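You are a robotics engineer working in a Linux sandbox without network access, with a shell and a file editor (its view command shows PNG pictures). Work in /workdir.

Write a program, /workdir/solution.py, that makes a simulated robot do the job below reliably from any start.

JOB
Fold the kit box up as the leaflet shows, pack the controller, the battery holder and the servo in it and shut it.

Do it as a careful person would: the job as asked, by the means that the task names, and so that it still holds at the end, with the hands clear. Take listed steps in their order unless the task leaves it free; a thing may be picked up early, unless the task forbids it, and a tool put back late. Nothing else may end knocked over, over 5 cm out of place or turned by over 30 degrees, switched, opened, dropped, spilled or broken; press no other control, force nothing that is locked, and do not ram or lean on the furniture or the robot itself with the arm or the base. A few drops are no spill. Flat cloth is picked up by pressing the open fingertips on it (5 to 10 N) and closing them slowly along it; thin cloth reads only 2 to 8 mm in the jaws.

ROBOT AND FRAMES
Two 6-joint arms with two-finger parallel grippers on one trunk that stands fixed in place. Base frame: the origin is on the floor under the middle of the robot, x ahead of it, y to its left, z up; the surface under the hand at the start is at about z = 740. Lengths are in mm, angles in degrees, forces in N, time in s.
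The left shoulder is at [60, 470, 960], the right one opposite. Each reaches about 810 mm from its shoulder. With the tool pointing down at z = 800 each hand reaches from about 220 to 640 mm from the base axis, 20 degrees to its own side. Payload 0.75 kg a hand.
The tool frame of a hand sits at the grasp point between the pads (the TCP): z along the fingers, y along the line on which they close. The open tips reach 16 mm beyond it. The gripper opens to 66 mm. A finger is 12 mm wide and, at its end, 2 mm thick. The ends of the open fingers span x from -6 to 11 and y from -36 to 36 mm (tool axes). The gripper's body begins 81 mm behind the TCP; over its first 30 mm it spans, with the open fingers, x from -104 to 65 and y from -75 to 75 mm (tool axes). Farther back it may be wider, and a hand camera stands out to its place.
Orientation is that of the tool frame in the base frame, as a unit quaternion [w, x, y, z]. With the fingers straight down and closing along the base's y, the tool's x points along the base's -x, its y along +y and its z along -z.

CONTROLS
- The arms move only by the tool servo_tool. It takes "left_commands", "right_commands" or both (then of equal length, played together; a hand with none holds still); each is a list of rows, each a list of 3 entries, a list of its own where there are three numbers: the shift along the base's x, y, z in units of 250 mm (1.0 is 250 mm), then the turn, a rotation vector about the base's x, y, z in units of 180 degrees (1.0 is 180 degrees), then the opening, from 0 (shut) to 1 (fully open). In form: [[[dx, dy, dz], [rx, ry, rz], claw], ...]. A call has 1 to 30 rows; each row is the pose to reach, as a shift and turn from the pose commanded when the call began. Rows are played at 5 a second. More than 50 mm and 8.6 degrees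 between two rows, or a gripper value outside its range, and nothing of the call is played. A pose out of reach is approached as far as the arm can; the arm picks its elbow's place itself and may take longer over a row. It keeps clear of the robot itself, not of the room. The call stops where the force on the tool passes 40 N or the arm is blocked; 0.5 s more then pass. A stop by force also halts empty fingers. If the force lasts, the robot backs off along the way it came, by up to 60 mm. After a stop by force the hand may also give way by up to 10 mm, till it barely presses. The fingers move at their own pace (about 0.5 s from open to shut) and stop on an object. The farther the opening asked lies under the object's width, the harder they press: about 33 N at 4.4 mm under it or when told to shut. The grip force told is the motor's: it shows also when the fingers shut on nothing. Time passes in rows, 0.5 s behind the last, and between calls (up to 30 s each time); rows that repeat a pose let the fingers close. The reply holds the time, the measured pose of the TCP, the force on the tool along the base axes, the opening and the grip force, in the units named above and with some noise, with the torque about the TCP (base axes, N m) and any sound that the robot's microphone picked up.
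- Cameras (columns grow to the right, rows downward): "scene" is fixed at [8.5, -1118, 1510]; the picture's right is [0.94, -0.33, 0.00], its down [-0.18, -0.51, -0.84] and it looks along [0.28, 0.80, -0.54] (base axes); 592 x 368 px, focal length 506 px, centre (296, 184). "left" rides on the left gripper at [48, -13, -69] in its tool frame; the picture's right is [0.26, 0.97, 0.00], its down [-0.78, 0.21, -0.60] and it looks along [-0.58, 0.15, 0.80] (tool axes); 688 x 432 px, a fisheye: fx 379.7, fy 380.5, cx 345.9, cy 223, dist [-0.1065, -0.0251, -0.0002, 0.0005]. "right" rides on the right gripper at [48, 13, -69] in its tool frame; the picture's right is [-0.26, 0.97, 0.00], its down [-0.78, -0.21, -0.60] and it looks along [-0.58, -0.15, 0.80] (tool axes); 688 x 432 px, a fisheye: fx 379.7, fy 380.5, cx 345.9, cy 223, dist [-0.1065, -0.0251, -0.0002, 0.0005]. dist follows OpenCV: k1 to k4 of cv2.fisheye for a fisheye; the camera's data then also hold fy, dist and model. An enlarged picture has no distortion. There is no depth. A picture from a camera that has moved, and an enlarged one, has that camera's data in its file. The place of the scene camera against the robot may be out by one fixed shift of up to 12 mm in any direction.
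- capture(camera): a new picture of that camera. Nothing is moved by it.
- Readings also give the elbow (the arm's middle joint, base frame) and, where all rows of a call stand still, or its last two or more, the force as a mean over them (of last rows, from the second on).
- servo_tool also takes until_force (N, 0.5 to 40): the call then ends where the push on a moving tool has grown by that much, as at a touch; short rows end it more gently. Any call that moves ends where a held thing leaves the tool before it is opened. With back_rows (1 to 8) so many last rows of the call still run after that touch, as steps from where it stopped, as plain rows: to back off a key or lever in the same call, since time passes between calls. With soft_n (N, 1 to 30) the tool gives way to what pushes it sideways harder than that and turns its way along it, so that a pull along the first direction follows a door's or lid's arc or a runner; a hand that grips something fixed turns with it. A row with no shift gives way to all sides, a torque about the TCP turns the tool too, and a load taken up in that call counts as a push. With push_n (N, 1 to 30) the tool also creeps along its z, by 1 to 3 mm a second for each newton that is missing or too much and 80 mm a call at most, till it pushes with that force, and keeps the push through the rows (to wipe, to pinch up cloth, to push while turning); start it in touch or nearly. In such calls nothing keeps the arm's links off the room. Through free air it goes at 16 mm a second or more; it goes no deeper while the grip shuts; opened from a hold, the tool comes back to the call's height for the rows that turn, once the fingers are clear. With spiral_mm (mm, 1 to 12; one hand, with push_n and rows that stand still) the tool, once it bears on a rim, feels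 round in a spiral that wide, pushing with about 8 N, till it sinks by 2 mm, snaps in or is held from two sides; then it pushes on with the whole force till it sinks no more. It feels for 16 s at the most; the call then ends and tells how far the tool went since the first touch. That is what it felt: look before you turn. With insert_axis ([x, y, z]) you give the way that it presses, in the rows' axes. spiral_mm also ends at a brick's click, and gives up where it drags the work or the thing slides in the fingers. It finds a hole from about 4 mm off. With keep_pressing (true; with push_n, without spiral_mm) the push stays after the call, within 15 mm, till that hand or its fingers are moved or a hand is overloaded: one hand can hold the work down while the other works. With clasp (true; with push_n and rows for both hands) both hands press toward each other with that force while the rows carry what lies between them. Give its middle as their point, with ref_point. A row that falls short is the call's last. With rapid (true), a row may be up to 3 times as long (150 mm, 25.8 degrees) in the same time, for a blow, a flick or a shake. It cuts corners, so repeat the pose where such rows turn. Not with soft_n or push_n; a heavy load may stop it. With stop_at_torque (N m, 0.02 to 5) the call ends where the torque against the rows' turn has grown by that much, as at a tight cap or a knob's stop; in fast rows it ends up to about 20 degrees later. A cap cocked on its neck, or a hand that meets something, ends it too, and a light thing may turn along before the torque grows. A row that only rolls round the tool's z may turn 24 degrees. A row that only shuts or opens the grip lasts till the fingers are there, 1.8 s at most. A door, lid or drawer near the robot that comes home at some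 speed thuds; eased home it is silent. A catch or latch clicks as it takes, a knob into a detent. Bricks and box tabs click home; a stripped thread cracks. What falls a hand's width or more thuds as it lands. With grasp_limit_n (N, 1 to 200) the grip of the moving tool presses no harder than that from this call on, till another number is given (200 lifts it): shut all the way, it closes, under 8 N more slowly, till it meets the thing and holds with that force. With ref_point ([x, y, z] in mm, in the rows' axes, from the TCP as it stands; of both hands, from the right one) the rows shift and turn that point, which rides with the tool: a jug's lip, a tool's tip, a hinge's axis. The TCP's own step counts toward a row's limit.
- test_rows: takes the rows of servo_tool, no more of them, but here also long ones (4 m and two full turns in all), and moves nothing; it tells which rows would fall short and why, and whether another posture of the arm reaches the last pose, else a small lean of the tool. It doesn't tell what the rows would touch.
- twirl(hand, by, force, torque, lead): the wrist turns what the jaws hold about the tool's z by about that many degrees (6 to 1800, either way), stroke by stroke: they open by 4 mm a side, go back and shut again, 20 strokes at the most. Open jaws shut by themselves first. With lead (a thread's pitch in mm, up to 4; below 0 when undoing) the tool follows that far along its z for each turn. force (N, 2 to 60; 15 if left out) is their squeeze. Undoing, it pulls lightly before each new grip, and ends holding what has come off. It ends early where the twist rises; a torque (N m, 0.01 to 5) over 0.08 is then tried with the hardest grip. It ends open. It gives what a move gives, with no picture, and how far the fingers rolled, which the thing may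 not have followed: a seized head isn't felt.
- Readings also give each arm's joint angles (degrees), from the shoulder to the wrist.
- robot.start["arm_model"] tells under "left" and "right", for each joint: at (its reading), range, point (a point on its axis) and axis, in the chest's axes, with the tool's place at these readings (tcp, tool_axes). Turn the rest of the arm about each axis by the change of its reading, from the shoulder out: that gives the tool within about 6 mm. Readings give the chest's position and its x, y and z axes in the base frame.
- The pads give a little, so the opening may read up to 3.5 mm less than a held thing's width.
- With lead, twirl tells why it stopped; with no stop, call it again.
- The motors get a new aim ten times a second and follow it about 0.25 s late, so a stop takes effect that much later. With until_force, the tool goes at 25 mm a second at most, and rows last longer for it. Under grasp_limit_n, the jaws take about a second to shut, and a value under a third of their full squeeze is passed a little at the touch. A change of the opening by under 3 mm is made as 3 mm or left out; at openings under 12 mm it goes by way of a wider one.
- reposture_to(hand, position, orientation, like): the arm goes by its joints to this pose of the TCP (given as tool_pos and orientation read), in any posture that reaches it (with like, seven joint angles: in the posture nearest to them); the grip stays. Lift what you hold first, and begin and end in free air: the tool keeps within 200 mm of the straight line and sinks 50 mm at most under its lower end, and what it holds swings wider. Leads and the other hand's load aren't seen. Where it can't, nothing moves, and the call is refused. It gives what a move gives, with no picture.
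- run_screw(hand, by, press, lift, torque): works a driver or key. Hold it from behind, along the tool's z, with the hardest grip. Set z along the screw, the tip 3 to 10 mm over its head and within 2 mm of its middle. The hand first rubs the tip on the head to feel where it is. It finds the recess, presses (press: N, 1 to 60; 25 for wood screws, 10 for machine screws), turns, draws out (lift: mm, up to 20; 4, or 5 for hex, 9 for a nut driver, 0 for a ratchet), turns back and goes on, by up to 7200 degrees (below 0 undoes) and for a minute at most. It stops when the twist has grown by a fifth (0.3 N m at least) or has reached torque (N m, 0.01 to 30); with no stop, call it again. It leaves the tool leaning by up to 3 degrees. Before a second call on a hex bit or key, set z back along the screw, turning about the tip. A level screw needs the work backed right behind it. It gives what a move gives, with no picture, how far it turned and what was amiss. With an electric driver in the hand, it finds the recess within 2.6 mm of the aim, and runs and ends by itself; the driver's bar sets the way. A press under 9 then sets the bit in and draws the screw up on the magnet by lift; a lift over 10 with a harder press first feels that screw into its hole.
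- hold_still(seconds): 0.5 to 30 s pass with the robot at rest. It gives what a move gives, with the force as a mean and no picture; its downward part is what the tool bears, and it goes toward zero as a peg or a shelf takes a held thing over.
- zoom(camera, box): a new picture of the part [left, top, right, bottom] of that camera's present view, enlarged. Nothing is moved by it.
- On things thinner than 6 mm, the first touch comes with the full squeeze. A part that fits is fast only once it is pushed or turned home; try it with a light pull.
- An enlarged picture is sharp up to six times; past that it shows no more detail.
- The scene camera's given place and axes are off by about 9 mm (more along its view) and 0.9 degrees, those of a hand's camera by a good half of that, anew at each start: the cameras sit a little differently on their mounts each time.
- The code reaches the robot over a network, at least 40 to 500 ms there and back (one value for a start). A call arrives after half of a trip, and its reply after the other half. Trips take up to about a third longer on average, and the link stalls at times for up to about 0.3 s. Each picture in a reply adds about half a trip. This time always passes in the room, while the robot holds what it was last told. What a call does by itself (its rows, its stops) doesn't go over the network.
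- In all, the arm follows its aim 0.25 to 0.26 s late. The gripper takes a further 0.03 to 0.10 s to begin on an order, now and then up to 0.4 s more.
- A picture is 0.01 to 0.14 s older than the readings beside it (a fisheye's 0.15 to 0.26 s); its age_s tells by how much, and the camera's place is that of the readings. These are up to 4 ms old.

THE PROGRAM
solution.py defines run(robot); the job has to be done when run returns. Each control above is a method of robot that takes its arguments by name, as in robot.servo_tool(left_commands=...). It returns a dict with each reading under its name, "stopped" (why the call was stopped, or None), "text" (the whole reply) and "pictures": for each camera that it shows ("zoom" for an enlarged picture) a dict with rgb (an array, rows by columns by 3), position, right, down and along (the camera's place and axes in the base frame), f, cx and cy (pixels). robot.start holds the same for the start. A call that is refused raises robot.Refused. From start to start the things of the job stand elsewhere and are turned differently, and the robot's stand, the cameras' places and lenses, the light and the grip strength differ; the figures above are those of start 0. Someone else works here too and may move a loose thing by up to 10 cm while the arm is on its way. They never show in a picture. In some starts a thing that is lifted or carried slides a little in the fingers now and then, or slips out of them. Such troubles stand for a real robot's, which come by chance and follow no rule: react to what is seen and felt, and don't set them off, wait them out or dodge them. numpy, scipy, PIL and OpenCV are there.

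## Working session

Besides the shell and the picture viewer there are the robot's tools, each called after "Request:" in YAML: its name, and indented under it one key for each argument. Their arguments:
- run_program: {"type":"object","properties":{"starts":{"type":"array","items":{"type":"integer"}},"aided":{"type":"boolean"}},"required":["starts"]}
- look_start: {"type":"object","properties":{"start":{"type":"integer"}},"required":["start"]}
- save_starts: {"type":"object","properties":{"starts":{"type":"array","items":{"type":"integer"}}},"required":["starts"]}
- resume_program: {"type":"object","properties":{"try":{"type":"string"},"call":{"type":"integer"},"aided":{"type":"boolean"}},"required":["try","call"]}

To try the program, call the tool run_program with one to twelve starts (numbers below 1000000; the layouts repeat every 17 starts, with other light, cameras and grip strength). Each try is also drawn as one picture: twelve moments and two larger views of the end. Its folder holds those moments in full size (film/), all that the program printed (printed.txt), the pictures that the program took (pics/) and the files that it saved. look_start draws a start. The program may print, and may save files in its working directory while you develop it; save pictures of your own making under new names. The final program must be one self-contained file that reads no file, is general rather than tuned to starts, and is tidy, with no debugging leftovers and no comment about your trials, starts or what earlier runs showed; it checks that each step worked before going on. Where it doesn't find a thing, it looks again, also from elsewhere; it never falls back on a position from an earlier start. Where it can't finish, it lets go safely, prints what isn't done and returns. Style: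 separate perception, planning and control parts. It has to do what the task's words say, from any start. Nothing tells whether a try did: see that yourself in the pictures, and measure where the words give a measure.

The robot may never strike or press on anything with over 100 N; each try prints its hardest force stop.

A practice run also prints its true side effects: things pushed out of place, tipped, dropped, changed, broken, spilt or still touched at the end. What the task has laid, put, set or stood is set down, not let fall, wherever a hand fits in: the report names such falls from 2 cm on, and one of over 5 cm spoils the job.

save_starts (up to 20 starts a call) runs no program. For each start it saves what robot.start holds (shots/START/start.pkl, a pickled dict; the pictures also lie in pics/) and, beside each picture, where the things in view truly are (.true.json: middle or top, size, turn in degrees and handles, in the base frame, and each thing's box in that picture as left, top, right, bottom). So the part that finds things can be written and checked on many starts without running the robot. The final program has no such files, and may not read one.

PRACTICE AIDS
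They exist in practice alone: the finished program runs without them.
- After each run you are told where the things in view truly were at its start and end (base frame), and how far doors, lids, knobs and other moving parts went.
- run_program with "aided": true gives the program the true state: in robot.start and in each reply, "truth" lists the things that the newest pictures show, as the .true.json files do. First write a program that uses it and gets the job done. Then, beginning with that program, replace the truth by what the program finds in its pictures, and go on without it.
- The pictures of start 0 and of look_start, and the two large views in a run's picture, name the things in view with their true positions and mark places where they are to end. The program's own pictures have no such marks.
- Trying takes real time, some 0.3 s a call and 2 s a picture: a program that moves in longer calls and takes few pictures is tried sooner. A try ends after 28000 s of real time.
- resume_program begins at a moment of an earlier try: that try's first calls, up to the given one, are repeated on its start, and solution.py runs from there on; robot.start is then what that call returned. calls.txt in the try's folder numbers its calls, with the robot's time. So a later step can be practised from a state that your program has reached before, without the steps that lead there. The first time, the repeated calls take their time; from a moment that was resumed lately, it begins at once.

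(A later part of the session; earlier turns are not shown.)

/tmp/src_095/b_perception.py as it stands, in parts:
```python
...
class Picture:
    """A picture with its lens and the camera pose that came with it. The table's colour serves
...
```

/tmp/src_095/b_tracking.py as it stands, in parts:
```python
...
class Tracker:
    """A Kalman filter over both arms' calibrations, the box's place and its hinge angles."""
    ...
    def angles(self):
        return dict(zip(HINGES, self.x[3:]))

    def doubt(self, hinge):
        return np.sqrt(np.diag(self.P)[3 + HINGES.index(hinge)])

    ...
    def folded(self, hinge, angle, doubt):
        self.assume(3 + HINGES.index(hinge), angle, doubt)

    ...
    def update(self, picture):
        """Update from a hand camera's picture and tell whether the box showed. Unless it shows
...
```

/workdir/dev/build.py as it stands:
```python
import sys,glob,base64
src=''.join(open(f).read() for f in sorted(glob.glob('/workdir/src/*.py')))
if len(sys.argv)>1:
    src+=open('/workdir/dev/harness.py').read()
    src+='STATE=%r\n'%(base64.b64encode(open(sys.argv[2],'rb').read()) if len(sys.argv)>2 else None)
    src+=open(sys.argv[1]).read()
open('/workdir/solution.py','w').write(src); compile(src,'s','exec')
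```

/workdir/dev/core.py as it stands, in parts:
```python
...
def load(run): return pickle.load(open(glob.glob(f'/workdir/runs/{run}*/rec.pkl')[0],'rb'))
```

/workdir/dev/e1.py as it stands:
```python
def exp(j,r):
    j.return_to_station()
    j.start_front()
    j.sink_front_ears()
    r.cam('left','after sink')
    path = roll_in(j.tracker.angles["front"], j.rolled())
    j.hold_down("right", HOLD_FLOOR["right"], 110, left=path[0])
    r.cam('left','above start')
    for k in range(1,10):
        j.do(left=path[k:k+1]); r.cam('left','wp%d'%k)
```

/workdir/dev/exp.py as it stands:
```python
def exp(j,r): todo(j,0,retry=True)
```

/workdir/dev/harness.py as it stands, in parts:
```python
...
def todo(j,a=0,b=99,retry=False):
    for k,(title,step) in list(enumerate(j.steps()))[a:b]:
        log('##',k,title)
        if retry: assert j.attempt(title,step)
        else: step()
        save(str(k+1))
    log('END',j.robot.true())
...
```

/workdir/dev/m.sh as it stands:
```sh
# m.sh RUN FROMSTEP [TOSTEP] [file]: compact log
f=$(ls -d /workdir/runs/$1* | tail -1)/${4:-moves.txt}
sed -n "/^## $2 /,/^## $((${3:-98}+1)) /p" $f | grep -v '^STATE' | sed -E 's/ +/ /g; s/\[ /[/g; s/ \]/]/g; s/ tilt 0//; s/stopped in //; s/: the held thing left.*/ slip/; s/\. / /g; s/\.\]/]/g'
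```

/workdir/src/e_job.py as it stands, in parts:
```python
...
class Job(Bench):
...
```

```bash
cd /workdir/dev && python3 build.py >/dev/null 2>&1; cd /workdir; python3 dev/build.py; cd dev; cat core.py | head -30; cat > evf.py <<'E'
# evf.py RUN..: redo the looks after a failed roll with a new prior
from core import *
import glob,os
from multiprocessing import Pool
def tname(n): return 'kit box '+{'front':'front wall','top':'wall top','inner':'inner wall'}[n]
PRI=eval(os.environ.get('PRI','((45,16),(20,12),(40,32))'))
H=('front','top','inner')
def one(run):
    try: rec=load(run)
    except Exception as e: return ''
    out=''; T=None; k=0
    for L in rec['looks']:
        n=L['n']; _,c,p,truth=[x for x in rec['pics'] if x[0]==n][0]
        cal=rec['cal']; U=Tracker(cal); U.x,U.P=L['x'].copy(),L['P'].copy()
        if len(U.x)!=len(Tracker(cal).x): return ''
        if abs(U.doubt('inner')-20)<1e-6 and (T is None or n>last+3):
            T=U; k=0; out+=f'\n{run} {n}:'
            for h,(a,d) in zip(H,PRI): T.folded(h,a,d)
            t={x['name']:x for x in truth}; out+=' T'+str([round(t[tname(h)]['now']) for h in H if tname(h) in t])
        elif T is None or n>last+2 or k>=4: T=None; continue
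        last=n; k+=1
        for name,part in T.parts.items(): cal[name].errors=T.x[part].copy()
        ok=T.update(Picture(c,p))
        out+=f' |{c[0]}{"" if ok else " FAIL"} '+','.join(f"{T.angles[h]:.0f}"+'?'*int(T.doubt(h)>6) for h in H)
    return out
cv2.setNumThreads(1)
runs=sorted(os.path.basename(d) for p in sys.argv[1:] for d in glob.glob(f'/workdir/runs/{p}*'))
print(''.join(Pool(2).map(one,runs)))
E
python3 evf.py 07 08 09
```

```text
import glob,pickle,sys,types
for f in sorted(glob.glob('/workdir/src/*.py')): exec(compile(open(f).read(),f,'exec'))
sys.modules['kit']=sys.modules[__name__]
np.set_printoptions(precision=2,suppress=True,linewidth=200,floatmode='fixed')
import os; os.system('rm -f /tmp/a.png')
def load(run): return pickle.load(open(glob.glob(f'/workdir/runs/{run}*/rec.pkl')[0],'rb'))

071_start39 111: T[90, 79, 100] |l 93,26?,60? |r 94,37?,48? |l 94,39?,46? |l 94,42?,43?
074_start26 92: T[50, 51, 11] |l 45?,20?,40? |r 60,20?,33? |l 58,23?,33? |l 54,25?,35?
074_start26 113: T[50, 55, 31] |l 45?,20?,40? |r 62,24?,54? |l 63,24?,54? |l 51,30?,60?
079_start113 118: T[30, 1, 1] |l 28,14?,-8? |r 27,22?,-16? |l 27,25?,-19? |l 28,19?,-14?
081_start102 129: T[51, 38, 67] |l FAIL 45?,20?,40? |r 58,24?,74? |l 54,27?,76? |l 55,26?,76?
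081_start102 159: T[44, 35, 70] |l 50,23?,73? |r 50,24?,73? |l 50,23?,74? |l 49,23?,75?
081_start102 193: T[52, 20, 70] |l 53,25?,59? |r 53,24?,60? |l 53,25?,60? |l 53,25?,60?
081_start102 217: T[51, 28, 73] |l FAIL 45?,20?,40? |r FAIL 45?,20?,40? |l FAIL 45?,20?,40? |l FAIL 45?,20?,40?
081_start102 225: T[51, 28, 73] |l FAIL 45?,20?,40? |l FAIL 45?,20?,40? |l FAIL 45?,20?,40? |l FAIL 45?,20?,40?
081_start102 235: T[51, 28, 73] |l FAIL 45?,20?,40? |l FAIL 45?,20?,40?
081_start102 247: T[46, 28, 72] |l FAIL 45?,20?,40? |r FAIL 45?,20?,40? |l FAIL 45?,20?,40? |l FAIL 45?,20?,40?
081_start102 255: T[46, 28, 72] |l FAIL 45?,20?,40? |l FAIL 45?,20?,40? |l FAIL 45?,20?,40? |l FAIL 45?,20?,40?
081_start102 265: T[46, 28, 72] |l FAIL 45?,20?,40? |l FAIL 45?,20?,40?
096_start214 158: T[28, 3, 4] |l 28,13?,-6? |r 28,22?,-18? |l 28,23?,-19? |l 28,18?,-12?
096_start217 142: T[90, 79, 100] |l 90,-21,38 |r 88,-19,38
097_start302 121: T[46, 1, 1] |l 45,7?,-5? |r 46,9?,-9? |l 46,7?,-6? |l 46,5?,-4?
097_start302 148: T[49, 1, 1] |l 49,6?,-3? |r 49,8?,-7?
097_start302 163: T[50, 1, 1] |l 32,23?,73? |r 32,23?,74? |l 32,22?,74? |l FAIL 32,22?,74?
097_start302 183: T[50, 1, 1] |l 50,5?,-2? |r 50,7?,-5?
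097_start302 193: T[50, 1, 1] |l 49,14?,-10? |r 48,23?,-18?
097_start302 208: T[51, 1, 1] |l 37,21?,60? |r 36,21?,60?
097_start302 218: T[51, 1, 1] |l 41,21?,54? |r 38,21?,57?
097_start302 229: T[51, 1, 1] |l 51,4?,-1? |r 51,6?,-4?
```

```bash
cd /workdir; echo "def exp(j,r): todo(j,10,11,retry=True)" > dev/e1.py; python3 dev/build.py dev/e1.py runs/097_start302/state_10.pkl
```

```text
(no output)
```

Request:
resume_program:
  try: "097_start302"
  call: 96
  aided: true

```text
start 302: the program ran to its end; ended at 327 s after 29 calls; force stops 0; side effects: none; picture: runs/099_start302/film.png
truly, at the start (base frame, mm): kit box middle [450.0, -150.0, 741.0], turned -172.0 degrees; controller middle [568.0, 126.0, 750.0], turned -56.0 degrees; kit box inside top [450.0, -152.0, 743.0], turned -172.0 degrees; battery holder middle [332.0, 142.0, 750.0], turned 161.0 degrees; servo middle [419.0, 123.0, 750.0], turned 102.0 degrees; kit box back wall middle [466.0, -261.0, 741.0], turned to -0.0 degrees (shut 90.0, open 0.0); kit box right back ear middle [350.0, -277.0, 741.0], turned to 0.0 degrees (shut 90.0, open 0.0); kit box right side middle [334.0, -167.0, 741.0], turned to 0.0 degrees (shut 90.0, open 0.0); kit box lid middle [481.0, -367.0, 741.0], turned to 0.0 degrees (shut 90.0, open 0.0); kit box right lid wing middle [376.0, -385.0, 741.0], turned to 0.0 degrees (shut 90.0, open 0.0); kit box left back ear middle [581.0, -244.0, 741.0], turned to 0.0 degrees (shut 90.0, open 0.0); kit box left side middle [566.0, -133.0, 741.0], turned to 0.0 degrees (shut 90.0, open 0.0); kit box front wall middle [434.0, -39.0, 741.0], turned to -0.0 degrees (shut 90.0, open 0.0); kit box right front ear middle [318.0, -55.0, 741.0],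 turned to -0.0 degrees (shut 90.0, open 0.0); kit box inner wall middle [425.0, 18.0, 741.0], turned to -0.0 degrees (shut 90.0, open 0.0); kit box left lid wing middle [587.0, -355.0, 741.0], turned to 0.0 degrees (shut 90.0, open 0.0)
truly, at the end (base frame, mm): kit box middle [399.0, -60.0, 741.0], turned 174.0 degrees; controller middle [521.0, 273.0, 750.0], turned -101.0 degrees; kit box inside top [399.0, -61.0, 743.0], turned 174.0 degrees; battery holder middle [326.0, 262.0, 750.0], turned 161.0 degrees; servo middle [415.0, 260.0, 750.0], turned 102.0 degrees; kit box wall top middle [407.0, 23.0, 793.0], turned to 90.0 degrees (shut 90.0, open 0.0); kit box inner wall middle [407.0, 20.0, 767.0], turned to 89.2 degrees (shut 90.0, open 0.0); kit box front wall middle [408.0, 27.0, 767.0], turned to 89.4 degrees (shut 90.0, open 0.0); kit box right back ear middle [327.0, -136.0, 767.0], turned to 90.9 degrees (shut 90.0, open 0.0); kit box left back ear middle [452.0, -148.0, 766.0], turned to 91.1 degrees (shut 90.0, open 0.0); kit box back wall middle [387.0, -171.0, 745.0], turned to 8.3 degrees (shut 90.0, open 0.0); kit box right front ear middle [345.0, 30.0, 767.0], turned to 89.6 degrees (shut 90.0, open 0.0); kit box right side middle [307.0, -50.0, 767.0], turned to 89.2 degrees (shut 90.0, open 0.0); kit box left side middle [489.0, -69.0, 767.0], turned to 91.2 degrees (shut 90.0, open 0.0); kit box lid middle [376.0, -277.0, 758.0], turned to -1.7 degrees (shut 90.0, open 0.0); kit box right lid wing middle [270.0, -269.0, 759.0], turned to 0.2 degrees (shut 90.0, open 0.0)
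truly, parts that move: kit box back wall turns from 90 (shut) to 0 (open) degrees: -0 at the start, -0 to 31.2 on the way, 8.3 at the end; kit box right back ear turns from 90 (shut) to 0 (open) degrees: 0 at the start, 0 to 91.7 on the way, 90.9 at the end; kit box right side turns from 90 (shut) to 0 (open) degrees: 0 at the start, 0 to 90.1 on the way, 89.2 at the end; kit box lid turns from 90 (shut) to 0 (open) degrees: 0 at the start, -1.7 to 0.4 on the way, -1.7 at the end; kit box right lid wing turns from 90 (shut) to 0 (open) degrees: 0 at the start, 0 to 0.2 on the way, 0.2 at the end; kit box left back ear turns from 90 (shut) to 0 (open) degrees: 0 at the start, 0 to 92 on the way, 91.1 at the end; kit box left side turns from 90 (shut) to 0 (open) degrees: 0 at the start, 0 to 91.9 on the way, 91.2 at the end; kit box front wall turns from 90 (shut) to 0 (open) degrees: -0 at the start, -0 to 90.1 on the way, 89.4 at the end
```

```bash
cd /workdir && sh dev/m.sh 099 10 10 | cut -c1-150
```

```text
## 10 roll in the front wall
 97 t244 l~ [-93 55 73] e [1 -0.4 0.1] F [13 -13 -6] w30.4 0N
 99 t256 l [-94 45 105] e [-0.2 0.3 -1.3] F [-2 3 -8] w29.8 0N
 100 t259 l~ [-2 182 86] e [-2.2 0.7 1.8] F [4 -2 5] w65.9 0N
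 101 t261 l [-2 156 27] e [-2.2 0.4 2.1] F [-14 8 5] w65.9 0N
 102 t263 r~ [3 -35 27] e [3.2 0.1 1.7] F [-7 -9 6] w0.0 26N
 103 t265 r [2 -33 5] e [2.3 1.8 0.1] F [0 -3 21] w0.0 26N
 104 t270 l [1 115 91] e [0.8 0 -2.3] F [17 -10 -6] w65.9 0N
 105 t272 l~ [3 201 92] e [2.6 1.4 0.7] F [15 -7 -5] w65.9 0N
[106] look l ok 93 0.63 [401.1 -55.9 -5.4] T398,-59,-6 front=40/39 back=7/8
 107 t276 l~ [46 80 74] e [-1.8 -0.3 1.6] F [3 -2 4] w35.9 0N
 108 t279 l [46 80 37] e [-2 -0.1 -0.5] F [2 -4 8] w2.1 33N
 109 t281 l [48 79 68] e [-0.2 -0.7 -4.2] F [-3 3 -7] w35.9 0N
 110 t283 l~ [-50 80 69] e [-1.9 -0.7 -2.3] F [11 -16 -5] w35.9 0N
 111 t286 l [-48 83 35] e [0 2.5 -2] F [-1 5 5] w1.9 33N
 112 t289 l [-49 82 68] e [-0.6 1.4 -1.7] F [-2 4 -9] w35.7 0N
[113] look l ok 113 0.92 [401.4 -55.3 -5.7] T398,-59,-6 front=30/28
 114 t293 l~ [0 209 63] e [0.5 0.8 -1] F [4 -2 6] w22.2 0N
 !! 116 row 17 (left hand) slip
 116 t302 l [2 74 25] e [1.5 0.6 0.3] F [9 -12 1] w30.0 2N
 117 t304 l [1 78 21] e [0.6 -2.4 5.9] F [-8 9 12] w19.9 30N
 117 t304 r [3 -36 5] e [3.3 -0.5 -0.1] F [-4 -8 23] w0.0 26N
 118 t311 l [-1 83 13] e [-1.4 0.3 -0.2] F [-18 20 6] w8.4 25N
 118 t311 r [4 -35 5] e [4 -0.2 -0] F [-3 -5 23] w0.0 26N
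 119 t313 r [-1 -38 39] e [-1.3 -2.7 -4.5] F [8 7 -8] w0.0 26N
 120 t317 l [-2 85 85] e [-1.6 2.1 -5.5] F [-3 3 -8] w65.7 0N
 121 t319 l~ [-63 130 108] e [-1.2 4.4 -1.5] F [14 -15 -3] w65.7 0N
[122] look l ok 97 0.73 [400.5 -57.3 -6.2] T399,-60,-6 front=89/90 top=60?/78 inner=80?/101
 123 t323 l~ [0 78 74] e [-0.2 -2.7 -2.2] F [-16 18 2] w29.1 0N
 !! 124 ['heard: click, click']
 124 t325 l [-2 79 54] e [-1.6 -2.3 -0.5] F [9 -11 22] w0.0 26N
 125 t327 l [-1 79 76] e [-1.2 -2 0.2] F [4 -5 -6] w0.0 26N
END box [399, -60, 741] -6 front=89 top=90 inner=89 back=8 lid=-2 fs=91 ffe=90 fbe=91 ns=89 nfe=90 nbe=91
```

```bash
cd /workdir && cat > dev/e1.py <<'E'
def exp(j,r):
    sink=Job.sink_front_ears; n=[0]
    def bad(s):
        sink(s); n[0]+=1
        if n[0]==1: s.tracker.folded('front',52,1)
    Job.sink_front_ears=bad
    todo(j,10,11,retry=True)
E
python3 dev/build.py dev/e1.py runs/097_start302/state_10.pkl
```

```text
(no output)
```

Request:
resume_program:
  try: "097_start302"
  call: 96
  aided: true

```text
start 302: the program ran to its end; ended at 383 s after 54 calls; force stops 0; side effects: none; picture: runs/100_start302/film.png
truly, at the start (base frame, mm): kit box middle [450.0, -150.0, 741.0], turned -172.0 degrees; controller middle [568.0, 126.0, 750.0], turned -56.0 degrees; kit box inside top [450.0, -152.0, 743.0], turned -172.0 degrees; battery holder middle [332.0, 142.0, 750.0], turned 161.0 degrees; servo middle [419.0, 123.0, 750.0], turned 102.0 degrees; kit box back wall middle [466.0, -261.0, 741.0], turned to -0.0 degrees (shut 90.0, open 0.0); kit box right back ear middle [350.0, -277.0, 741.0], turned to 0.0 degrees (shut 90.0, open 0.0); kit box right side middle [334.0, -167.0, 741.0], turned to 0.0 degrees (shut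 90.0, open 0.0); kit box lid middle [481.0, -367.0, 741.0], turned to 0.0 degrees (shut 90.0, open 0.0); kit box right lid wing middle [376.0, -385.0, 741.0], turned to 0.0 degrees (shut 90.0, open 0.0); kit box left back ear middle [581.0, -244.0, 741.0], turned to 0.0 degrees (shut 90.0, open 0.0); kit box left side middle [566.0, -133.0, 741.0], turned to 0.0 degrees (shut 90.0, open 0.0); kit box front wall middle [434.0, -39.0, 741.0], turned to -0.0 degrees (shut 90.0, open 0.0); kit box right front ear middle [318.0, -55.0, 741.0], turned to -0.0 degrees (shut 90.0, open 0.0); kit box inner wall middle [425.0, 18.0, 741.0], turned to -0.0 degrees (shut 90.0, open 0.0); kit box left lid wing middle [587.0, -355.0, 741.0], turned to 0.0 degrees (shut 90.0, open 0.0)
truly, at the end (base frame, mm): kit box middle [398.0, -80.0, 741.0], turned 175.0 degrees; controller middle [521.0, 273.0, 750.0], turned -101.0 degrees; kit box inside top [397.0, -82.0, 743.0], turned 175.0 degrees; battery holder middle [326.0, 262.0, 750.0], turned 161.0 degrees; servo middle [415.0, 260.0, 750.0], turned 102.0 degrees; kit box wall top middle [405.0, 3.0, 793.0], turned to 88.9 degrees (shut 90.0, open 0.0); kit box front wall middle [405.0, 6.0, 767.0], turned to 89.4 degrees (shut 90.0, open 0.0); kit box inner wall middle [405.0, -1.0, 768.0], turned to 90.3 degrees (shut 90.0, open 0.0); kit box right back ear middle [328.0, -158.0, 767.0], turned to 90.8 degrees (shut 90.0, open 0.0); kit box right front ear middle [343.0, 8.0, 767.0], turned to 89.6 degrees (shut 90.0, open 0.0); kit box left back ear middle [453.0, -168.0, 766.0], turned to 91.0 degrees (shut 90.0, open 0.0); kit box back wall middle [388.0, -192.0, 745.0], turned to 8.7 degrees (shut 90.0, open 0.0);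 kit box right side middle [306.0, -73.0, 767.0], turned to 89.7 degrees (shut 90.0, open 0.0); kit box left front ear middle [466.0, -3.0, 766.0], turned to 89.6 degrees (shut 90.0, open 0.0); kit box left side middle [488.0, -88.0, 767.0], turned to 91.4 degrees (shut 90.0, open 0.0); kit box lid middle [379.0, -298.0, 759.0], turned to -1.6 degrees (shut 90.0, open 0.0)
truly, parts that move: kit box back wall turns from 90 (shut) to 0 (open) degrees: -0 at the start, -0 to 30.6 on the way, 8.7 at the end; kit box right back ear turns from 90 (shut) to 0 (open) degrees: 0 at the start, 0 to 91.7 on the way, 90.8 at the end; kit box right side turns from 90 (shut) to 0 (open) degrees: 0 at the start, 0 to 90 on the way, 89.7 at the end; kit box lid turns from 90 (shut) to 0 (open) degrees: 0 at the start, -2 to 0.4 on the way, -1.6 at the end; kit box right lid wing turns from 90 (shut) to 0 (open) degrees: 0 at the start, 0 to 0.2 on the way, 0.2 at the end; kit box left back ear turns from 90 (shut) to 0 (open) degrees: 0 at the start, 0 to 92 on the way, 91 at the end; kit box left side turns from 90 (shut) to 0 (open) degrees: 0 at the start, 0 to 92 on the way, 91.4 at the end; kit box front wall turns from 90 (shut) to 0 (open) degrees: -0 at the start, -0 to 90.6 on the way, 89.4 at the end
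Could not roll in the front wall: the inner wall does not go in.
```

```bash
cd /workdir && cat runs/100_*/printed.txt; sh dev/m.sh 100_ 10 10 | grep -v " r~\? \[" | cut -c1-130 | tail -n +14
```

```text
Could not roll in the front wall: the inner wall does not go in.
 112 t289 l [-49 82 69] e [-0.8 2.1 -1.7] F [-1 3 -8] w35.7 0N
[113] look l ok 114 0.94 [401.4 -55.6 -5.6] T398,-59,-6 front=32/30
 114 t293 l~ [1 195 79] e [0.8 1.7 -4.7] F [1 -1 4] w43.7 0N
 115 t300 l [0 78 22] e [-0.2 5 -2.3] F [-17 21 5] w29.6 2N
 116 t302 l [3 86 22] e [3.5 6.3 6.8] F [-11 16 16] w1.9 33N
 117 t304 l [3 86 34] e [1.9 -0.4 -2.4] F [17 -17 -6] w22.0 0N
 118 t305 l [1 87 45] e [0.5 1.5 -3.3] F [17 -17 -6] w42.2 0N
 119 t307 l [-5 86 83] e [1.5 0.2 -2.2] F [-2 3 -9] w62.1 0N
 120 t311 l~ [-51 162 170] e [1.2 -0.2 -0.3] F [14 -13 -1] w65.9 0N
[121] look l ok 176 0.73 [397.4 -75.2 -4.9] T394,-77,-5 front=45/45 top=10?/1 inner=-7?/1
[122] look r ok 188 0.71 [396.6 -76.1 -5] T394,-77,-5 top=12?/1 inner=-11?/1
[123] look l ok 179 0.74 [396.6 -76 -5] T394,-77,-5 top=8?/1 inner=-8?/1
 124 t316 l~ [-1 236 169] e [-0.8 -2.4 -0] F [6 -4 4] w65.9 0N
[125] look l ok 179 0.71 [396.5 -75.4 -5] T394,-77,-5 top=7?/1 inner=-6?/1
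 126 t319 l~ [-60 213 170] e [-2.2 -1.1 0.9] F [15 -12 0] w65.9 0N
[127] look l ok 141 0.69 [396.4 -75.2 -5] T394,-77,-5 top=6?/1 inner=-5?/1
 128 t322 l~ [-83 157 171] e [-1.2 0.4 1.1] F [-12 15 -3] w65.9 0N
[129] look l ok 135 0.76 [396.5 -75 -5.1] T394,-77,-5 top=5?/1 inner=-4?/1
 130 t325 l~ [-57 98 171] e [0.4 -0.7 1.5] F [-16 19 -5] w65.9 0N
[131] look l ok 147 0.90 [396.4 -74.7 -5.1] T394,-77,-5 top=5?/1 inner=-3?/1
 132 t328 l~ [-48 181 169] e [-0.6 -1 -1.1] F [17 -16 1] w65.9 0N
 133 t333 l~ [48 80 73] e [-0.2 -0.2 0.7] F [3 -4 4] w36.3 0N
 135 t337 l [47 81 38] e [-0.8 0.5 0.3] F [-4 5 9] w2.5 33N
 136 t340 l [48 80 72] e [0.1 -0.5 -0.8] F [0 0 -8] w36.3 0N
 137 t342 l~ [-48 81 70] e [-0.3 0.7 -2.8] F [11 -19 -5] w36.3 0N
 138 t345 l [-47 84 34] e [1.1 3.9 -3.7] F [-4 8 6] w1.9 33N
 139 t348 l [-46 80 67] e [1.7 0.1 -1.4] F [-1 4 -8] w35.7 0N
[140] look l ok 99 0.88 [396.8 -74.7 -5.1] T395,-77,-5 front=35/35 top=4?/1 inner=-3?/1
 141 t352 l~ [0 206 68] e [0.3 -0.2 -1.9] F [4 -2 6] w30.8 0N
 !! 143 row 17 (left hand) slip
 143 t361 l [2 76 27] e [2.1 2.6 2.6] F [0 1 0] w27.9 5N
 144 t364 l [3 80 23] e [3.1 -0 8.2] F [-18 22 13] w19.6 31N
 145 t371 l [-1 85 10] e [-0.5 2.3 -2.9] F [-20 23 7] w8.2 33N
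 !! 147 ['heard: click, click']
 147 t376 l [-1 83 87] e [-1.3 -0.3 -4] F [-2 2 -7] w65.9 0N
 148 t379 l~ [0 82 71] e [-0.2 0.9 -5.1] F [1 0 6] w33.6 0N
 149 t381 l [-3 81 54] e [-2.7 0.4 -0.6] F [-1 1 17] w0.0 25N
 150 t383 l [-3 83 76] e [-2.9 1.5 -0.4] F [-3 2 -7] w0.0 26N
END box [398, -80, 741] -5 front=89 top=89 inner=90 back=9 lid=-2 fs=91 ffe=90 fbe=91 ns=90 nfe=90 nbe=91
```

```bash
cd /workdir; python3 dev/build.py dev/exp.py
```

```text
(no output)
```

Request:
run_program:
  starts: [400,401,402,403,404,405,406,407,408,409,410,411]
  aided: true

```text
start 400: the program ran to its end; ended at 495 s after 204 calls; force stops 0; side effects: none; picture: runs/101_start400/film.png
truly, at the start (base frame, mm): kit box middle [403.0, -67.0, 741.0], turned 149.0 degrees; controller middle [574.0, 138.0, 750.0], turned -57.0 degrees; kit box inside top [402.0, -69.0, 743.0], turned 149.0 degrees; battery holder middle [306.0, 254.0, 750.0], turned 123.0 degrees; servo middle [540.0, 282.0, 750.0], turned 123.0 degrees; kit box right back ear middle [245.0, -103.0, 741.0], turned to 0.0 degrees (shut 90.0, open 0.0); kit box right side middle [302.0, -7.0, 741.0], turned to 0.0 degrees (shut 90.0, open 0.0); kit box right front ear middle [360.0, 89.0, 741.0], turned to -0.0 degrees (shut 90.0, open 0.0); kit box back wall middle [345.0, -164.0, 741.0], turned to -0.0 degrees (shut 90.0, open 0.0); kit box right lid wing middle [197.0, -204.0, 741.0], turned to 0.0 degrees (shut 90.0, open 0.0); kit box inner wall middle [490.0, 78.0, 741.0], turned to -0.0 degrees (shut 90.0, open 0.0); kit box lid middle [290.0, -255.0, 741.0], turned to -0.0 degrees (shut 90.0, open 0.0); kit box wall top middle [475.0, 54.0, 741.0], turned to -0.0 degrees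 (shut 90.0, open 0.0); kit box front wall middle [460.0, 29.0, 741.0], turned to -0.0 degrees (shut 90.0, open 0.0); kit box left back ear middle [446.0, -223.0, 741.0], turned to 0.0 degrees (shut 90.0, open 0.0); kit box left side middle [503.0, -127.0, 741.0], turned to 0.0 degrees (shut 90.0, open 0.0)
truly, at the end (base frame, mm): kit box wall top middle [396.0, 58.0, 793.0], turned to 87.3 degrees (shut 90.0, open 0.0); kit box lid flap middle [395.0, 50.0, 772.0], turned to 87.5 degrees (shut 90.0, open 0.0); kit box inner wall middle [396.0, 55.0, 768.0], turned to 91.9 degrees (shut 90.0, open 0.0); kit box front wall middle [397.0, 62.0, 767.0], turned to 89.4 degrees (shut 90.0, open 0.0); kit box lid middle [384.0, -31.0, 793.0], turned to 92.2 degrees (shut 90.0, open 0.0); kit box right lid wing middle [299.0, -17.0, 773.0], turned to 92.8 degrees (shut 90.0, open 0.0); kit box right side middle [294.0, -12.0, 767.0], turned to 89.9 degrees (shut 90.0, open 0.0); kit box left side middle [475.0, -36.0, 767.0], turned to 91.2 degrees (shut 90.0, open 0.0); kit box back wall middle [374.0, -111.0, 767.0], turned to 87.5 degrees (shut 90.0, open 0.0); leaflet middle [785.0, -214.0, 873.0], turned -90.0 degrees
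truly, parts that move: kit box right back ear turns from 90 (shut) to 0 (open) degrees: 0 at the start, -46.9 to 154.8 on the way, 90.1 at the end; kit box right side turns from 90 (shut) to 0 (open) degrees: 0 at the start, -0.1 to 151.5 on the way, 89.9 at the end; kit box right front ear turns from 90 (shut) to 0 (open) degrees: -0 at the start, -47 to 146.7 on the way, 89.6 at the end; kit box back wall turns from 90 (shut) to 0 (open) degrees: -0 at the start, -0.7 to 87.5 on the way, 87.5 at the end; kit box right lid wing turns from 90 (shut) to 0 (open) degrees: 0 at the start, 0 to 127.3 on the way, 92.8 at the end; kit box inner wall turns from 90 (shut) to 0 (open) degrees: -0 at the start, -0 to 100.8 on the way, 91.9 at the end; kit box lid turns from 90 (shut) to 0 (open) degrees: -0 at the start, -4.2 to 92.2 on the way, 92.2 at the end; kit box wall top turns from 90 (shut) to 0 (open) degrees: -0 at the start, -0 to 96.8 on the way, 87.3 at the end
Could not get the controller out of the way: stopped in row 5 (left hand): the held thing left the tool; the commanded pose is now the measured one.

start 401: the program ran to its end; ended at 446 s after 191 calls; force stops 0; side effects: none; picture: runs/101_start401/film.png
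truly, at the start (base frame, mm): kit box middle [354.0, 13.0, 741.0], turned 163.0 degrees; controller middle [519.0, 284.0, 750.0], turned -27.0 degrees; kit box inside top [353.0, 12.0, 743.0], turned 163.0 degrees; battery holder middle [499.0, 377.0, 750.0], turned 13.0 degrees; servo middle [282.0, 243.0, 750.0], turned -48.0 degrees; kit box back wall middle [321.0, -94.0, 741.0], turned to -0.0 degrees (shut 90.0, open 0.0); kit box right back ear middle [209.0, -60.0, 741.0], turned to 0.0 degrees (shut 90.0, open 0.0); kit box right side middle [241.0, 47.0, 741.0], turned to 0.0 degrees (shut 90.0, open 0.0); kit box lid middle [291.0, -197.0, 741.0], turned to 0.0 degrees (shut 90.0, open 0.0); kit box left back ear middle [434.0, -128.0, 741.0], turned to 0.0 degrees (shut 90.0, open 0.0); kit box left side middle [466.0, -21.0, 741.0], turned to 0.0 degrees (shut 90.0, open 0.0); kit box front wall middle [386.0, 121.0, 741.0], turned to -0.0 degrees (shut 90.0, open 0.0); kit box right lid wing middle [187.0, -169.0, 741.0], turned to 0.0 degrees (shut 90.0, open 0.0); kit box right front ear middle [274.0, 155.0, 741.0], turned to -0.0 degrees (shut 90.0, open 0.0); kit box wall top middle [394.0, 148.0, 741.0], turned to -0.0 degrees (shut 90.0, open 0.0); kit box inner wall middle [402.0, 176.0, 741.0], turned to -0.0 degrees (shut 90.0, open 0.0)
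truly, at the end (base frame, mm): kit box wall top middle [390.0, 56.0, 793.0], turned to 87.9 degrees (shut 90.0, open 0.0); kit box lid flap middle [389.0, 47.0, 774.0], turned to 87.9 degrees (shut 90.0, open 0.0); kit box inner wall middle [390.0, 52.0, 768.0], turned to 91.3 degrees (shut 90.0, open 0.0); kit box front wall middle [391.0, 59.0, 767.0], turned to 89.4 degrees (shut 90.0, open 0.0); kit box lid middle [380.0, -34.0, 794.0], turned to 91.7 degrees (shut 90.0, open 0.0); kit box right lid wing middle [295.0, -21.0, 774.0], turned to 92.6 degrees (shut 90.0, open 0.0); kit box right side middle [290.0, -16.0, 767.0], turned to 90.5 degrees (shut 90.0, open 0.0); kit box left side middle [471.0, -38.0, 767.0], turned to 91.3 degrees (shut 90.0, open 0.0); kit box back wall middle [370.0, -114.0, 767.0], turned to 87.5 degrees (shut 90.0, open 0.0); leaflet middle [666.0, -9.0, 873.0], turned -93.0 degrees
truly, parts that move: kit box back wall turns from 90 (shut) to 0 (open) degrees: -0 at the start, -0.7 to 87.5 on the way, 87.5 at the end; kit box right back ear turns from 90 (shut) to 0 (open) degrees: 0 at the start, -56.5 to 154 on the way, 88.8 at the end; kit box right side turns from 90 (shut) to 0 (open) degrees: 0 at the start, 0 to 154.2 on the way, 90.5 at the end; kit box lid turns from 90 (shut) to 0 (open) degrees: 0 at the start, -4.8 to 91.7 on the way, 91.7 at the end; kit box left back ear turns from 90 (shut) to 0 (open) degrees: 0 at the start, -62.9 to 152.4 on the way, 88.3 at the end; kit box left side turns from 90 (shut) to 0 (open) degrees: 0 at the start, 0 to 157.8 on the way, 91.3 at the end; kit box front wall turns from 90 (shut) to 0 (open) degrees: -0 at the start, -0.1 to 90.5 on the way, 89.4 at the end; kit box right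 lid wing turns from 90 (shut) to 0 (open) degrees: 0 at the start, 0 to 125.7 on the way, 92.6 at the end

start 402: the program ran to its end; ended at 514 s after 221 calls; force stops 2, the hardest at 40 N; side effects: none; picture: runs/101_start402/film.png
truly, at the start (base frame, mm): kit box middle [368.0, -283.0, 741.0], turned 158.0 degrees; controller middle [323.0, 151.0, 750.0], turned -121.0 degrees; kit box inside top [367.0, -285.0, 743.0], turned 158.0 degrees; battery holder middle [472.0, 67.0, 750.0], turned 7.0 degrees; servo middle [306.0, -27.0, 750.0], turned -60.0 degrees; kit box front wall middle [410.0, -179.0, 741.0], turned to -0.0 degrees (shut 90.0, open 0.0); kit box right side middle [259.0, -239.0, 741.0], turned to 0.0 degrees (shut 90.0, open 0.0); kit box left side middle [476.0, -328.0, 741.0], turned to 0.0 degrees (shut 90.0, open 0.0); kit box wall top middle [421.0, -153.0, 741.0], turned to -0.0 degrees (shut 90.0, open 0.0); kit box back wall middle [325.0, -387.0, 741.0], turned to -0.0 degrees (shut 90.0, open 0.0); kit box right front ear middle [302.0, -135.0, 741.0], turned to -0.0 degrees (shut 90.0, open 0.0); kit box inner wall middle [432.0, -126.0, 741.0], turned to -0.0 degrees (shut 90.0, open 0.0); kit box left front ear middle [519.0, -223.0, 741.0], turned to -0.0 degrees (shut 90.0, open 0.0); kit box right back ear middle [217.0, -343.0, 741.0], turned to 0.0 degrees (shut 90.0, open 0.0); kit box left back ear middle [434.0, -431.0, 741.0], turned to 0.0 degrees (shut 90.0, open 0.0); leaflet middle [672.0, -215.0, 873.0], turned -73.0 degrees
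truly, at the end (base frame, mm): kit box wall top middle [389.0, 54.0, 793.0], turned to 86.1 degrees (shut 90.0, open 0.0); kit box lid flap middle [388.0, 46.0, 770.0], turned to 87.3 degrees (shut 90.0, open 0.0); kit box inner wall middle [388.0, 50.0, 768.0], turned to 93.0 degrees (shut 90.0, open 0.0); kit box front wall middle [389.0, 57.0, 767.0], turned to 89.4 degrees (shut 90.0, open 0.0); kit box lid middle [377.0, -36.0, 792.0], turned to 92.5 degrees (shut 90.0, open 0.0); kit box right lid wing middle [292.0, -22.0, 772.0], turned to 92.6 degrees (shut 90.0, open 0.0); kit box right side middle [287.0, -17.0, 767.0], turned to 89.3 degrees (shut 90.0, open 0.0); kit box left lid wing middle [463.0, -43.0, 772.0], turned to 92.7 degrees (shut 90.0, open 0.0); kit box left side middle [469.0, -41.0, 767.0], turned to 89.3 degrees (shut 90.0, open 0.0); kit box back wall middle [367.0, -116.0, 767.0], turned to 88.0 degrees (shut 90.0, open 0.0); leaflet middle [675.0, -214.0, 873.0], turned -74.0 degrees
truly, parts that move: kit box front wall turns from 90 (shut) to 0 (open) degrees: -0 at the start, -0.1 to 90.5 on the way, 89.4 at the end; kit box right side turns from 90 (shut) to 0 (open) degrees: 0 at the start, -0.5 to 150.2 on the way, 89.3 at the end; kit box left side turns from 90 (shut) to 0 (open) degrees: 0 at the start, -0.1 to 149.3 on the way, 89.3 at the end; kit box wall top turns from 90 (shut) to 0 (open) degrees: -0 at the start, -0 to 97.4 on the way, 86.1 at the end; kit box back wall turns from 90 (shut) to 0 (open) degrees: -0 at the start, -0.7 to 88 on the way, 88 at the end; kit box right front ear turns from 90 (shut) to 0 (open) degrees: -0 at the start, -42.2 to 147.3 on the way, 89.6 at the end; kit box inner wall turns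 from 90 (shut) to 0 (open) degrees: -0 at the start, -0 to 101.9 on the way, 93 at the end; kit box left front ear turns from 90 (shut) to 0 (open) degrees: -0 at the start, -37.7 to 150.8 on the way, 89.6 at the end
Could not raise the other side: it lies flat again.

start 403: the program ran to its end; ended at 474 s after 211 calls; force stops 0; side effects: none; picture: runs/101_start403/film.png
truly, at the start (base frame, mm): kit box middle [299.0, -87.0, 741.0], turned 175.0 degrees; controller middle [420.0, 188.0, 750.0], turned -179.0 degrees; kit box inside top [299.0, -88.0, 743.0], turned 175.0 degrees; battery holder middle [296.0, 191.0, 750.0], turned 136.0 degrees; servo middle [334.0, 306.0, 750.0], turned 135.0 degrees; kit box front wall middle [310.0, 25.0, 741.0], turned to -0.0 degrees (shut 90.0, open 0.0); kit box right side middle [183.0, -76.0, 741.0], turned to 0.0 degrees (shut 90.0, open 0.0); kit box wall top middle [312.0, 54.0, 741.0], turned to -0.0 degrees (shut 90.0, open 0.0); kit box right front ear middle [193.0, 36.0, 741.0], turned to -0.0 degrees (shut 90.0, open 0.0); kit box left side middle [416.0, -97.0, 741.0], turned to 0.0 degrees (shut 90.0, open 0.0); kit box inner wall middle [315.0, 82.0, 741.0], turned to -0.0 degrees (shut 90.0, open 0.0); kit box back wall middle [289.0, -198.0, 741.0], turned to -0.0 degrees (shut 90.0, open 0.0); kit box left front ear middle [426.0, 15.0, 741.0], turned to -0.0 degrees (shut 90.0, open 0.0); kit box right back ear middle [173.0, -187.0, 741.0], turned to 0.0 degrees (shut 90.0, open 0.0); kit box left back ear middle [406.0, -209.0, 741.0], turned to 0.0 degrees (shut 90.0, open 0.0); kit box lid middle [279.0, -305.0, 741.0], turned to 0.0 degrees (shut 90.0, open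 0.0)
truly, at the end (base frame, mm): kit box wall top middle [387.0, 52.0, 793.0], turned to 86.3 degrees (shut 90.0, open 0.0); kit box lid flap middle [386.0, 44.0, 770.0], turned to 88.5 degrees (shut 90.0, open 0.0); kit box inner wall middle [386.0, 48.0, 768.0], turned to 92.9 degrees (shut 90.0, open 0.0); kit box front wall middle [387.0, 55.0, 767.0], turned to 89.5 degrees (shut 90.0, open 0.0); kit box lid middle [376.0, -37.0, 792.0], turned to 91.5 degrees (shut 90.0, open 0.0); kit box right lid wing middle [291.0, -23.0, 772.0], turned to 92.6 degrees (shut 90.0, open 0.0); kit box right side middle [285.0, -19.0, 767.0], turned to 89.3 degrees (shut 90.0, open 0.0); kit box left side middle [466.0, -42.0, 767.0], turned to 91.3 degrees (shut 90.0, open 0.0); kit box back wall middle [365.0, -117.0, 767.0], turned to 89.0 degrees (shut 90.0, open 0.0); leaflet middle [665.0, -189.0, 873.0], turned -103.0 degrees
truly, parts that move: kit box front wall turns from 90 (shut) to 0 (open) degrees: -0 at the start, -0 to 90.5 on the way, 89.5 at the end; kit box right side turns from 90 (shut) to 0 (open) degrees: 0 at the start, 0 to 149.3 on the way, 89.3 at the end; kit box wall top turns from 90 (shut) to 0 (open) degrees: -0 at the start, -0 to 98.4 on the way, 86.3 at the end; kit box right front ear turns from 90 (shut) to 0 (open) degrees: -0 at the start, -38.4 to 149.2 on the way, 89.6 at the end; kit box left side turns from 90 (shut) to 0 (open) degrees: 0 at the start, 0 to 158.7 on the way, 91.3 at the end; kit box inner wall turns from 90 (shut) to 0 (open) degrees: -0 at the start, -0 to 100.3 on the way, 92.9 at the end; kit box back wall turns from 90 (shut) to 0 (open) degrees: -0 at the start, -0.5 to 89 on the way, 89 at the end; kit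 box left front ear turns from 90 (shut) to 0 (open) degrees: -0 at the start, -71.3 to 151.4 on the way, 89.6 at the end
Could not raise one side: it lies flat again.

start 404: the program ran to its end; ended at 518 s after 227 calls; force stops 0; side effects: none; picture: runs/101_start404/film.png
truly, at the start (base frame, mm): kit box middle [450.0, -150.0, 741.0], turned -172.0 degrees; controller middle [568.0, 126.0, 750.0], turned -56.0 degrees; kit box inside top [450.0, -152.0, 743.0], turned -172.0 degrees; battery holder middle [332.0, 142.0, 750.0], turned 161.0 degrees; servo middle [419.0, 123.0, 750.0], turned 102.0 degrees; kit box right side middle [334.0, -167.0, 741.0], turned to 0.0 degrees (shut 90.0, open 0.0); kit box inner wall middle [425.0, 18.0, 741.0], turned to -0.0 degrees (shut 90.0, open 0.0); kit box right front ear middle [318.0, -55.0, 741.0], turned to -0.0 degrees (shut 90.0, open 0.0); kit box wall top middle [429.0, -10.0, 741.0], turned to -0.0 degrees (shut 90.0, open 0.0); kit box front wall middle [434.0, -39.0, 741.0], turned to -0.0 degrees (shut 90.0, open 0.0); kit box right back ear middle [350.0, -277.0, 741.0], turned to 0.0 degrees (shut 90.0, open 0.0); kit box back wall middle [466.0, -261.0, 741.0], turned to -0.0 degrees (shut 90.0, open 0.0); kit box left front ear middle [549.0, -22.0, 741.0], turned to -0.0 degrees (shut 90.0, open 0.0); kit box left side middle [566.0, -133.0, 741.0], turned to 0.0 degrees (shut 90.0, open 0.0); kit box right lid wing middle [376.0, -385.0, 741.0], turned to 0.0 degrees (shut 90.0, open 0.0); kit box left back ear middle [581.0, -244.0, 741.0], turned to 0.0 degrees (shut 90.0, open 0.0)
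truly, at the end (base frame, mm): kit box wall top middle [387.0, 52.0, 793.0], turned to 88.2 degrees (shut 90.0, open 0.0); kit box lid flap middle [386.0, 43.0, 775.0], turned to 88.2 degrees (shut 90.0, open 0.0); kit box front wall middle [387.0, 55.0, 767.0], turned to 89.4 degrees (shut 90.0, open 0.0); kit box lid middle [376.0, -38.0, 794.0], turned to 91.3 degrees (shut 90.0, open 0.0); kit box right lid wing middle [291.0, -24.0, 774.0], turned to 92.5 degrees (shut 90.0, open 0.0); kit box right side middle [286.0, -20.0, 767.0], turned to 89.7 degrees (shut 90.0, open 0.0); kit box left side middle [467.0, -42.0, 767.0], turned to 91.3 degrees (shut 90.0, open 0.0); kit box back wall middle [367.0, -118.0, 767.0], turned to 87.5 degrees (shut 90.0, open 0.0); leaflet middle [759.0, -44.0, 873.0], turned -97.0 degrees
truly, parts that move: kit box right side turns from 90 (shut) to 0 (open) degrees: 0 at the start, 0 to 151.5 on the way, 89.7 at the end; kit box inner wall turns from 90 (shut) to 0 (open) degrees: -0 at the start, -0 to 100.5 on the way, 91 at the end; kit box right front ear turns from 90 (shut) to 0 (open) degrees: -0 at the start, -47 to 149 on the way, 89.6 at the end; kit box wall top turns from 90 (shut) to 0 (open) degrees: -0 at the start, -0 to 97.8 on the way, 88.2 at the end; kit box front wall turns from 90 (shut) to 0 (open) degrees: -0 at the start, -0 to 90.5 on the way, 89.4 at the end; kit box right back ear turns from 90 (shut) to 0 (open) degrees: 0 at the start, -47 to 150.3 on the way, 87.2 at the end; kit box back wall turns from 90 (shut) to 0 (open) degrees: -0 at the start, -0.2 to 87.5 on the way, 87.5 at the end; kit box left front ear turns from 90 (shut) to 0 (open) degrees: -0 at the start, -70.3 to 147.8 on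 the way, 89.6 at the end
Could not fold in the near front ear: the near front ear does not show.

start 405: the program ran to its end; ended at 567 s after 211 calls; force stops 0; side effects: none; picture: runs/101_start405/film.png
truly, at the start (base frame, mm): kit box middle [388.0, -5.0, 741.0], turned 162.0 degrees; controller middle [630.0, 164.0, 750.0], turned 20.0 degrees; kit box inside top [388.0, -7.0, 743.0], turned 162.0 degrees; battery holder middle [434.0, 233.0, 750.0], turned -120.0 degrees; servo middle [321.0, 323.0, 750.0], turned 115.0 degrees; kit box back wall middle [354.0, -112.0, 741.0], turned to -0.0 degrees (shut 90.0, open 0.0); kit box right back ear middle [243.0, -76.0, 741.0], turned to 0.0 degrees (shut 90.0, open 0.0); kit box right side middle [277.0, 31.0, 741.0], turned to 0.0 degrees (shut 90.0, open 0.0); kit box left back ear middle [466.0, -147.0, 741.0], turned to 0.0 degrees (shut 90.0, open 0.0); kit box lid middle [321.0, -214.0, 741.0], turned to 0.0 degrees (shut 90.0, open 0.0); kit box left side middle [500.0, -41.0, 741.0], turned to 0.0 degrees (shut 90.0, open 0.0); kit box right front ear middle [311.0, 138.0, 741.0], turned to -0.0 degrees (shut 90.0, open 0.0); kit box inner wall middle [440.0, 157.0, 741.0], turned to -0.0 degrees (shut 90.0, open 0.0); kit box right lid wing middle [219.0, -184.0, 741.0], turned to 0.0 degrees (shut 90.0, open 0.0); kit box wall top middle [431.0, 130.0, 741.0], turned to -0.0 degrees (shut 90.0, open 0.0); kit box front wall middle [422.0, 102.0, 741.0], turned to -0.0 degrees (shut 90.0, open 0.0)
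truly, at the end (base frame, mm): kit box wall top middle [392.0, 53.0, 793.0], turned to 86.7 degrees (shut 90.0, open 0.0); kit box lid flap middle [390.0, 45.0, 770.0], turned to 87.0 degrees (shut 90.0, open 0.0); kit box inner wall middle [391.0, 50.0, 768.0], turned to 92.5 degrees (shut 90.0, open 0.0); kit box front wall middle [392.0, 57.0, 767.0], turned to 89.5 degrees (shut 90.0, open 0.0); kit box lid middle [379.0, -36.0, 792.0], turned to 92.8 degrees (shut 90.0, open 0.0); kit box right lid wing middle [294.0, -21.0, 772.0], turned to 92.6 degrees (shut 90.0, open 0.0); kit box right side middle [289.0, -17.0, 767.0], turned to 89.9 degrees (shut 90.0, open 0.0); kit box left lid wing middle [465.0, -45.0, 772.0], turned to 92.4 degrees (shut 90.0, open 0.0); kit box left side middle [470.0, -42.0, 767.0], turned to 91.2 degrees (shut 90.0, open 0.0); kit box back wall middle [368.0, -116.0, 767.0], turned to 87.6 degrees (shut 90.0, open 0.0); leaflet middle [700.0, -183.0, 873.0], turned -81.0 degrees
truly, parts that move: kit box back wall turns from 90 (shut) to 0 (open) degrees: -0 at the start, -0.4 to 87.6 on the way, 87.6 at the end; kit box right back ear turns from 90 (shut) to 0 (open) degrees: 0 at the start, -50.2 to 155 on the way, 90.5 at the end; kit box right side turns from 90 (shut) to 0 (open) degrees: 0 at the start, 0 to 152.4 on the way, 89.9 at the end; kit box left back ear turns from 90 (shut) to 0 (open) degrees: 0 at the start, -65.9 to 157.9 on the way, 92 at the end; kit box lid turns from 90 (shut) to 0 (open) degrees: 0 at the start, -4.8 to 92.8 on the way, 92.8 at the end; kit box left side turns from 90 (shut) to 0 (open) degrees: 0 at the start, 0 to 157.8 on the way, 91.2 at the end; kit box right front ear turns from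 90 (shut) to 0 (open) degrees: -0 at the start, -50.3 to 148.5 on the way, 89.6 at the end; kit box inner wall turns from 90 (shut) to 0 (open) degrees: -0 at the start, -0 to 103.6 on the way, 92.5 at the end
Could not raise the other side: it lies flat again.
Could not fold up the near wing: it leans outwards.

start 406: the program ran to its end; ended at 493 s after 208 calls; force stops 2, the hardest at 40 N; side effects: none; picture: runs/101_start406/film.png
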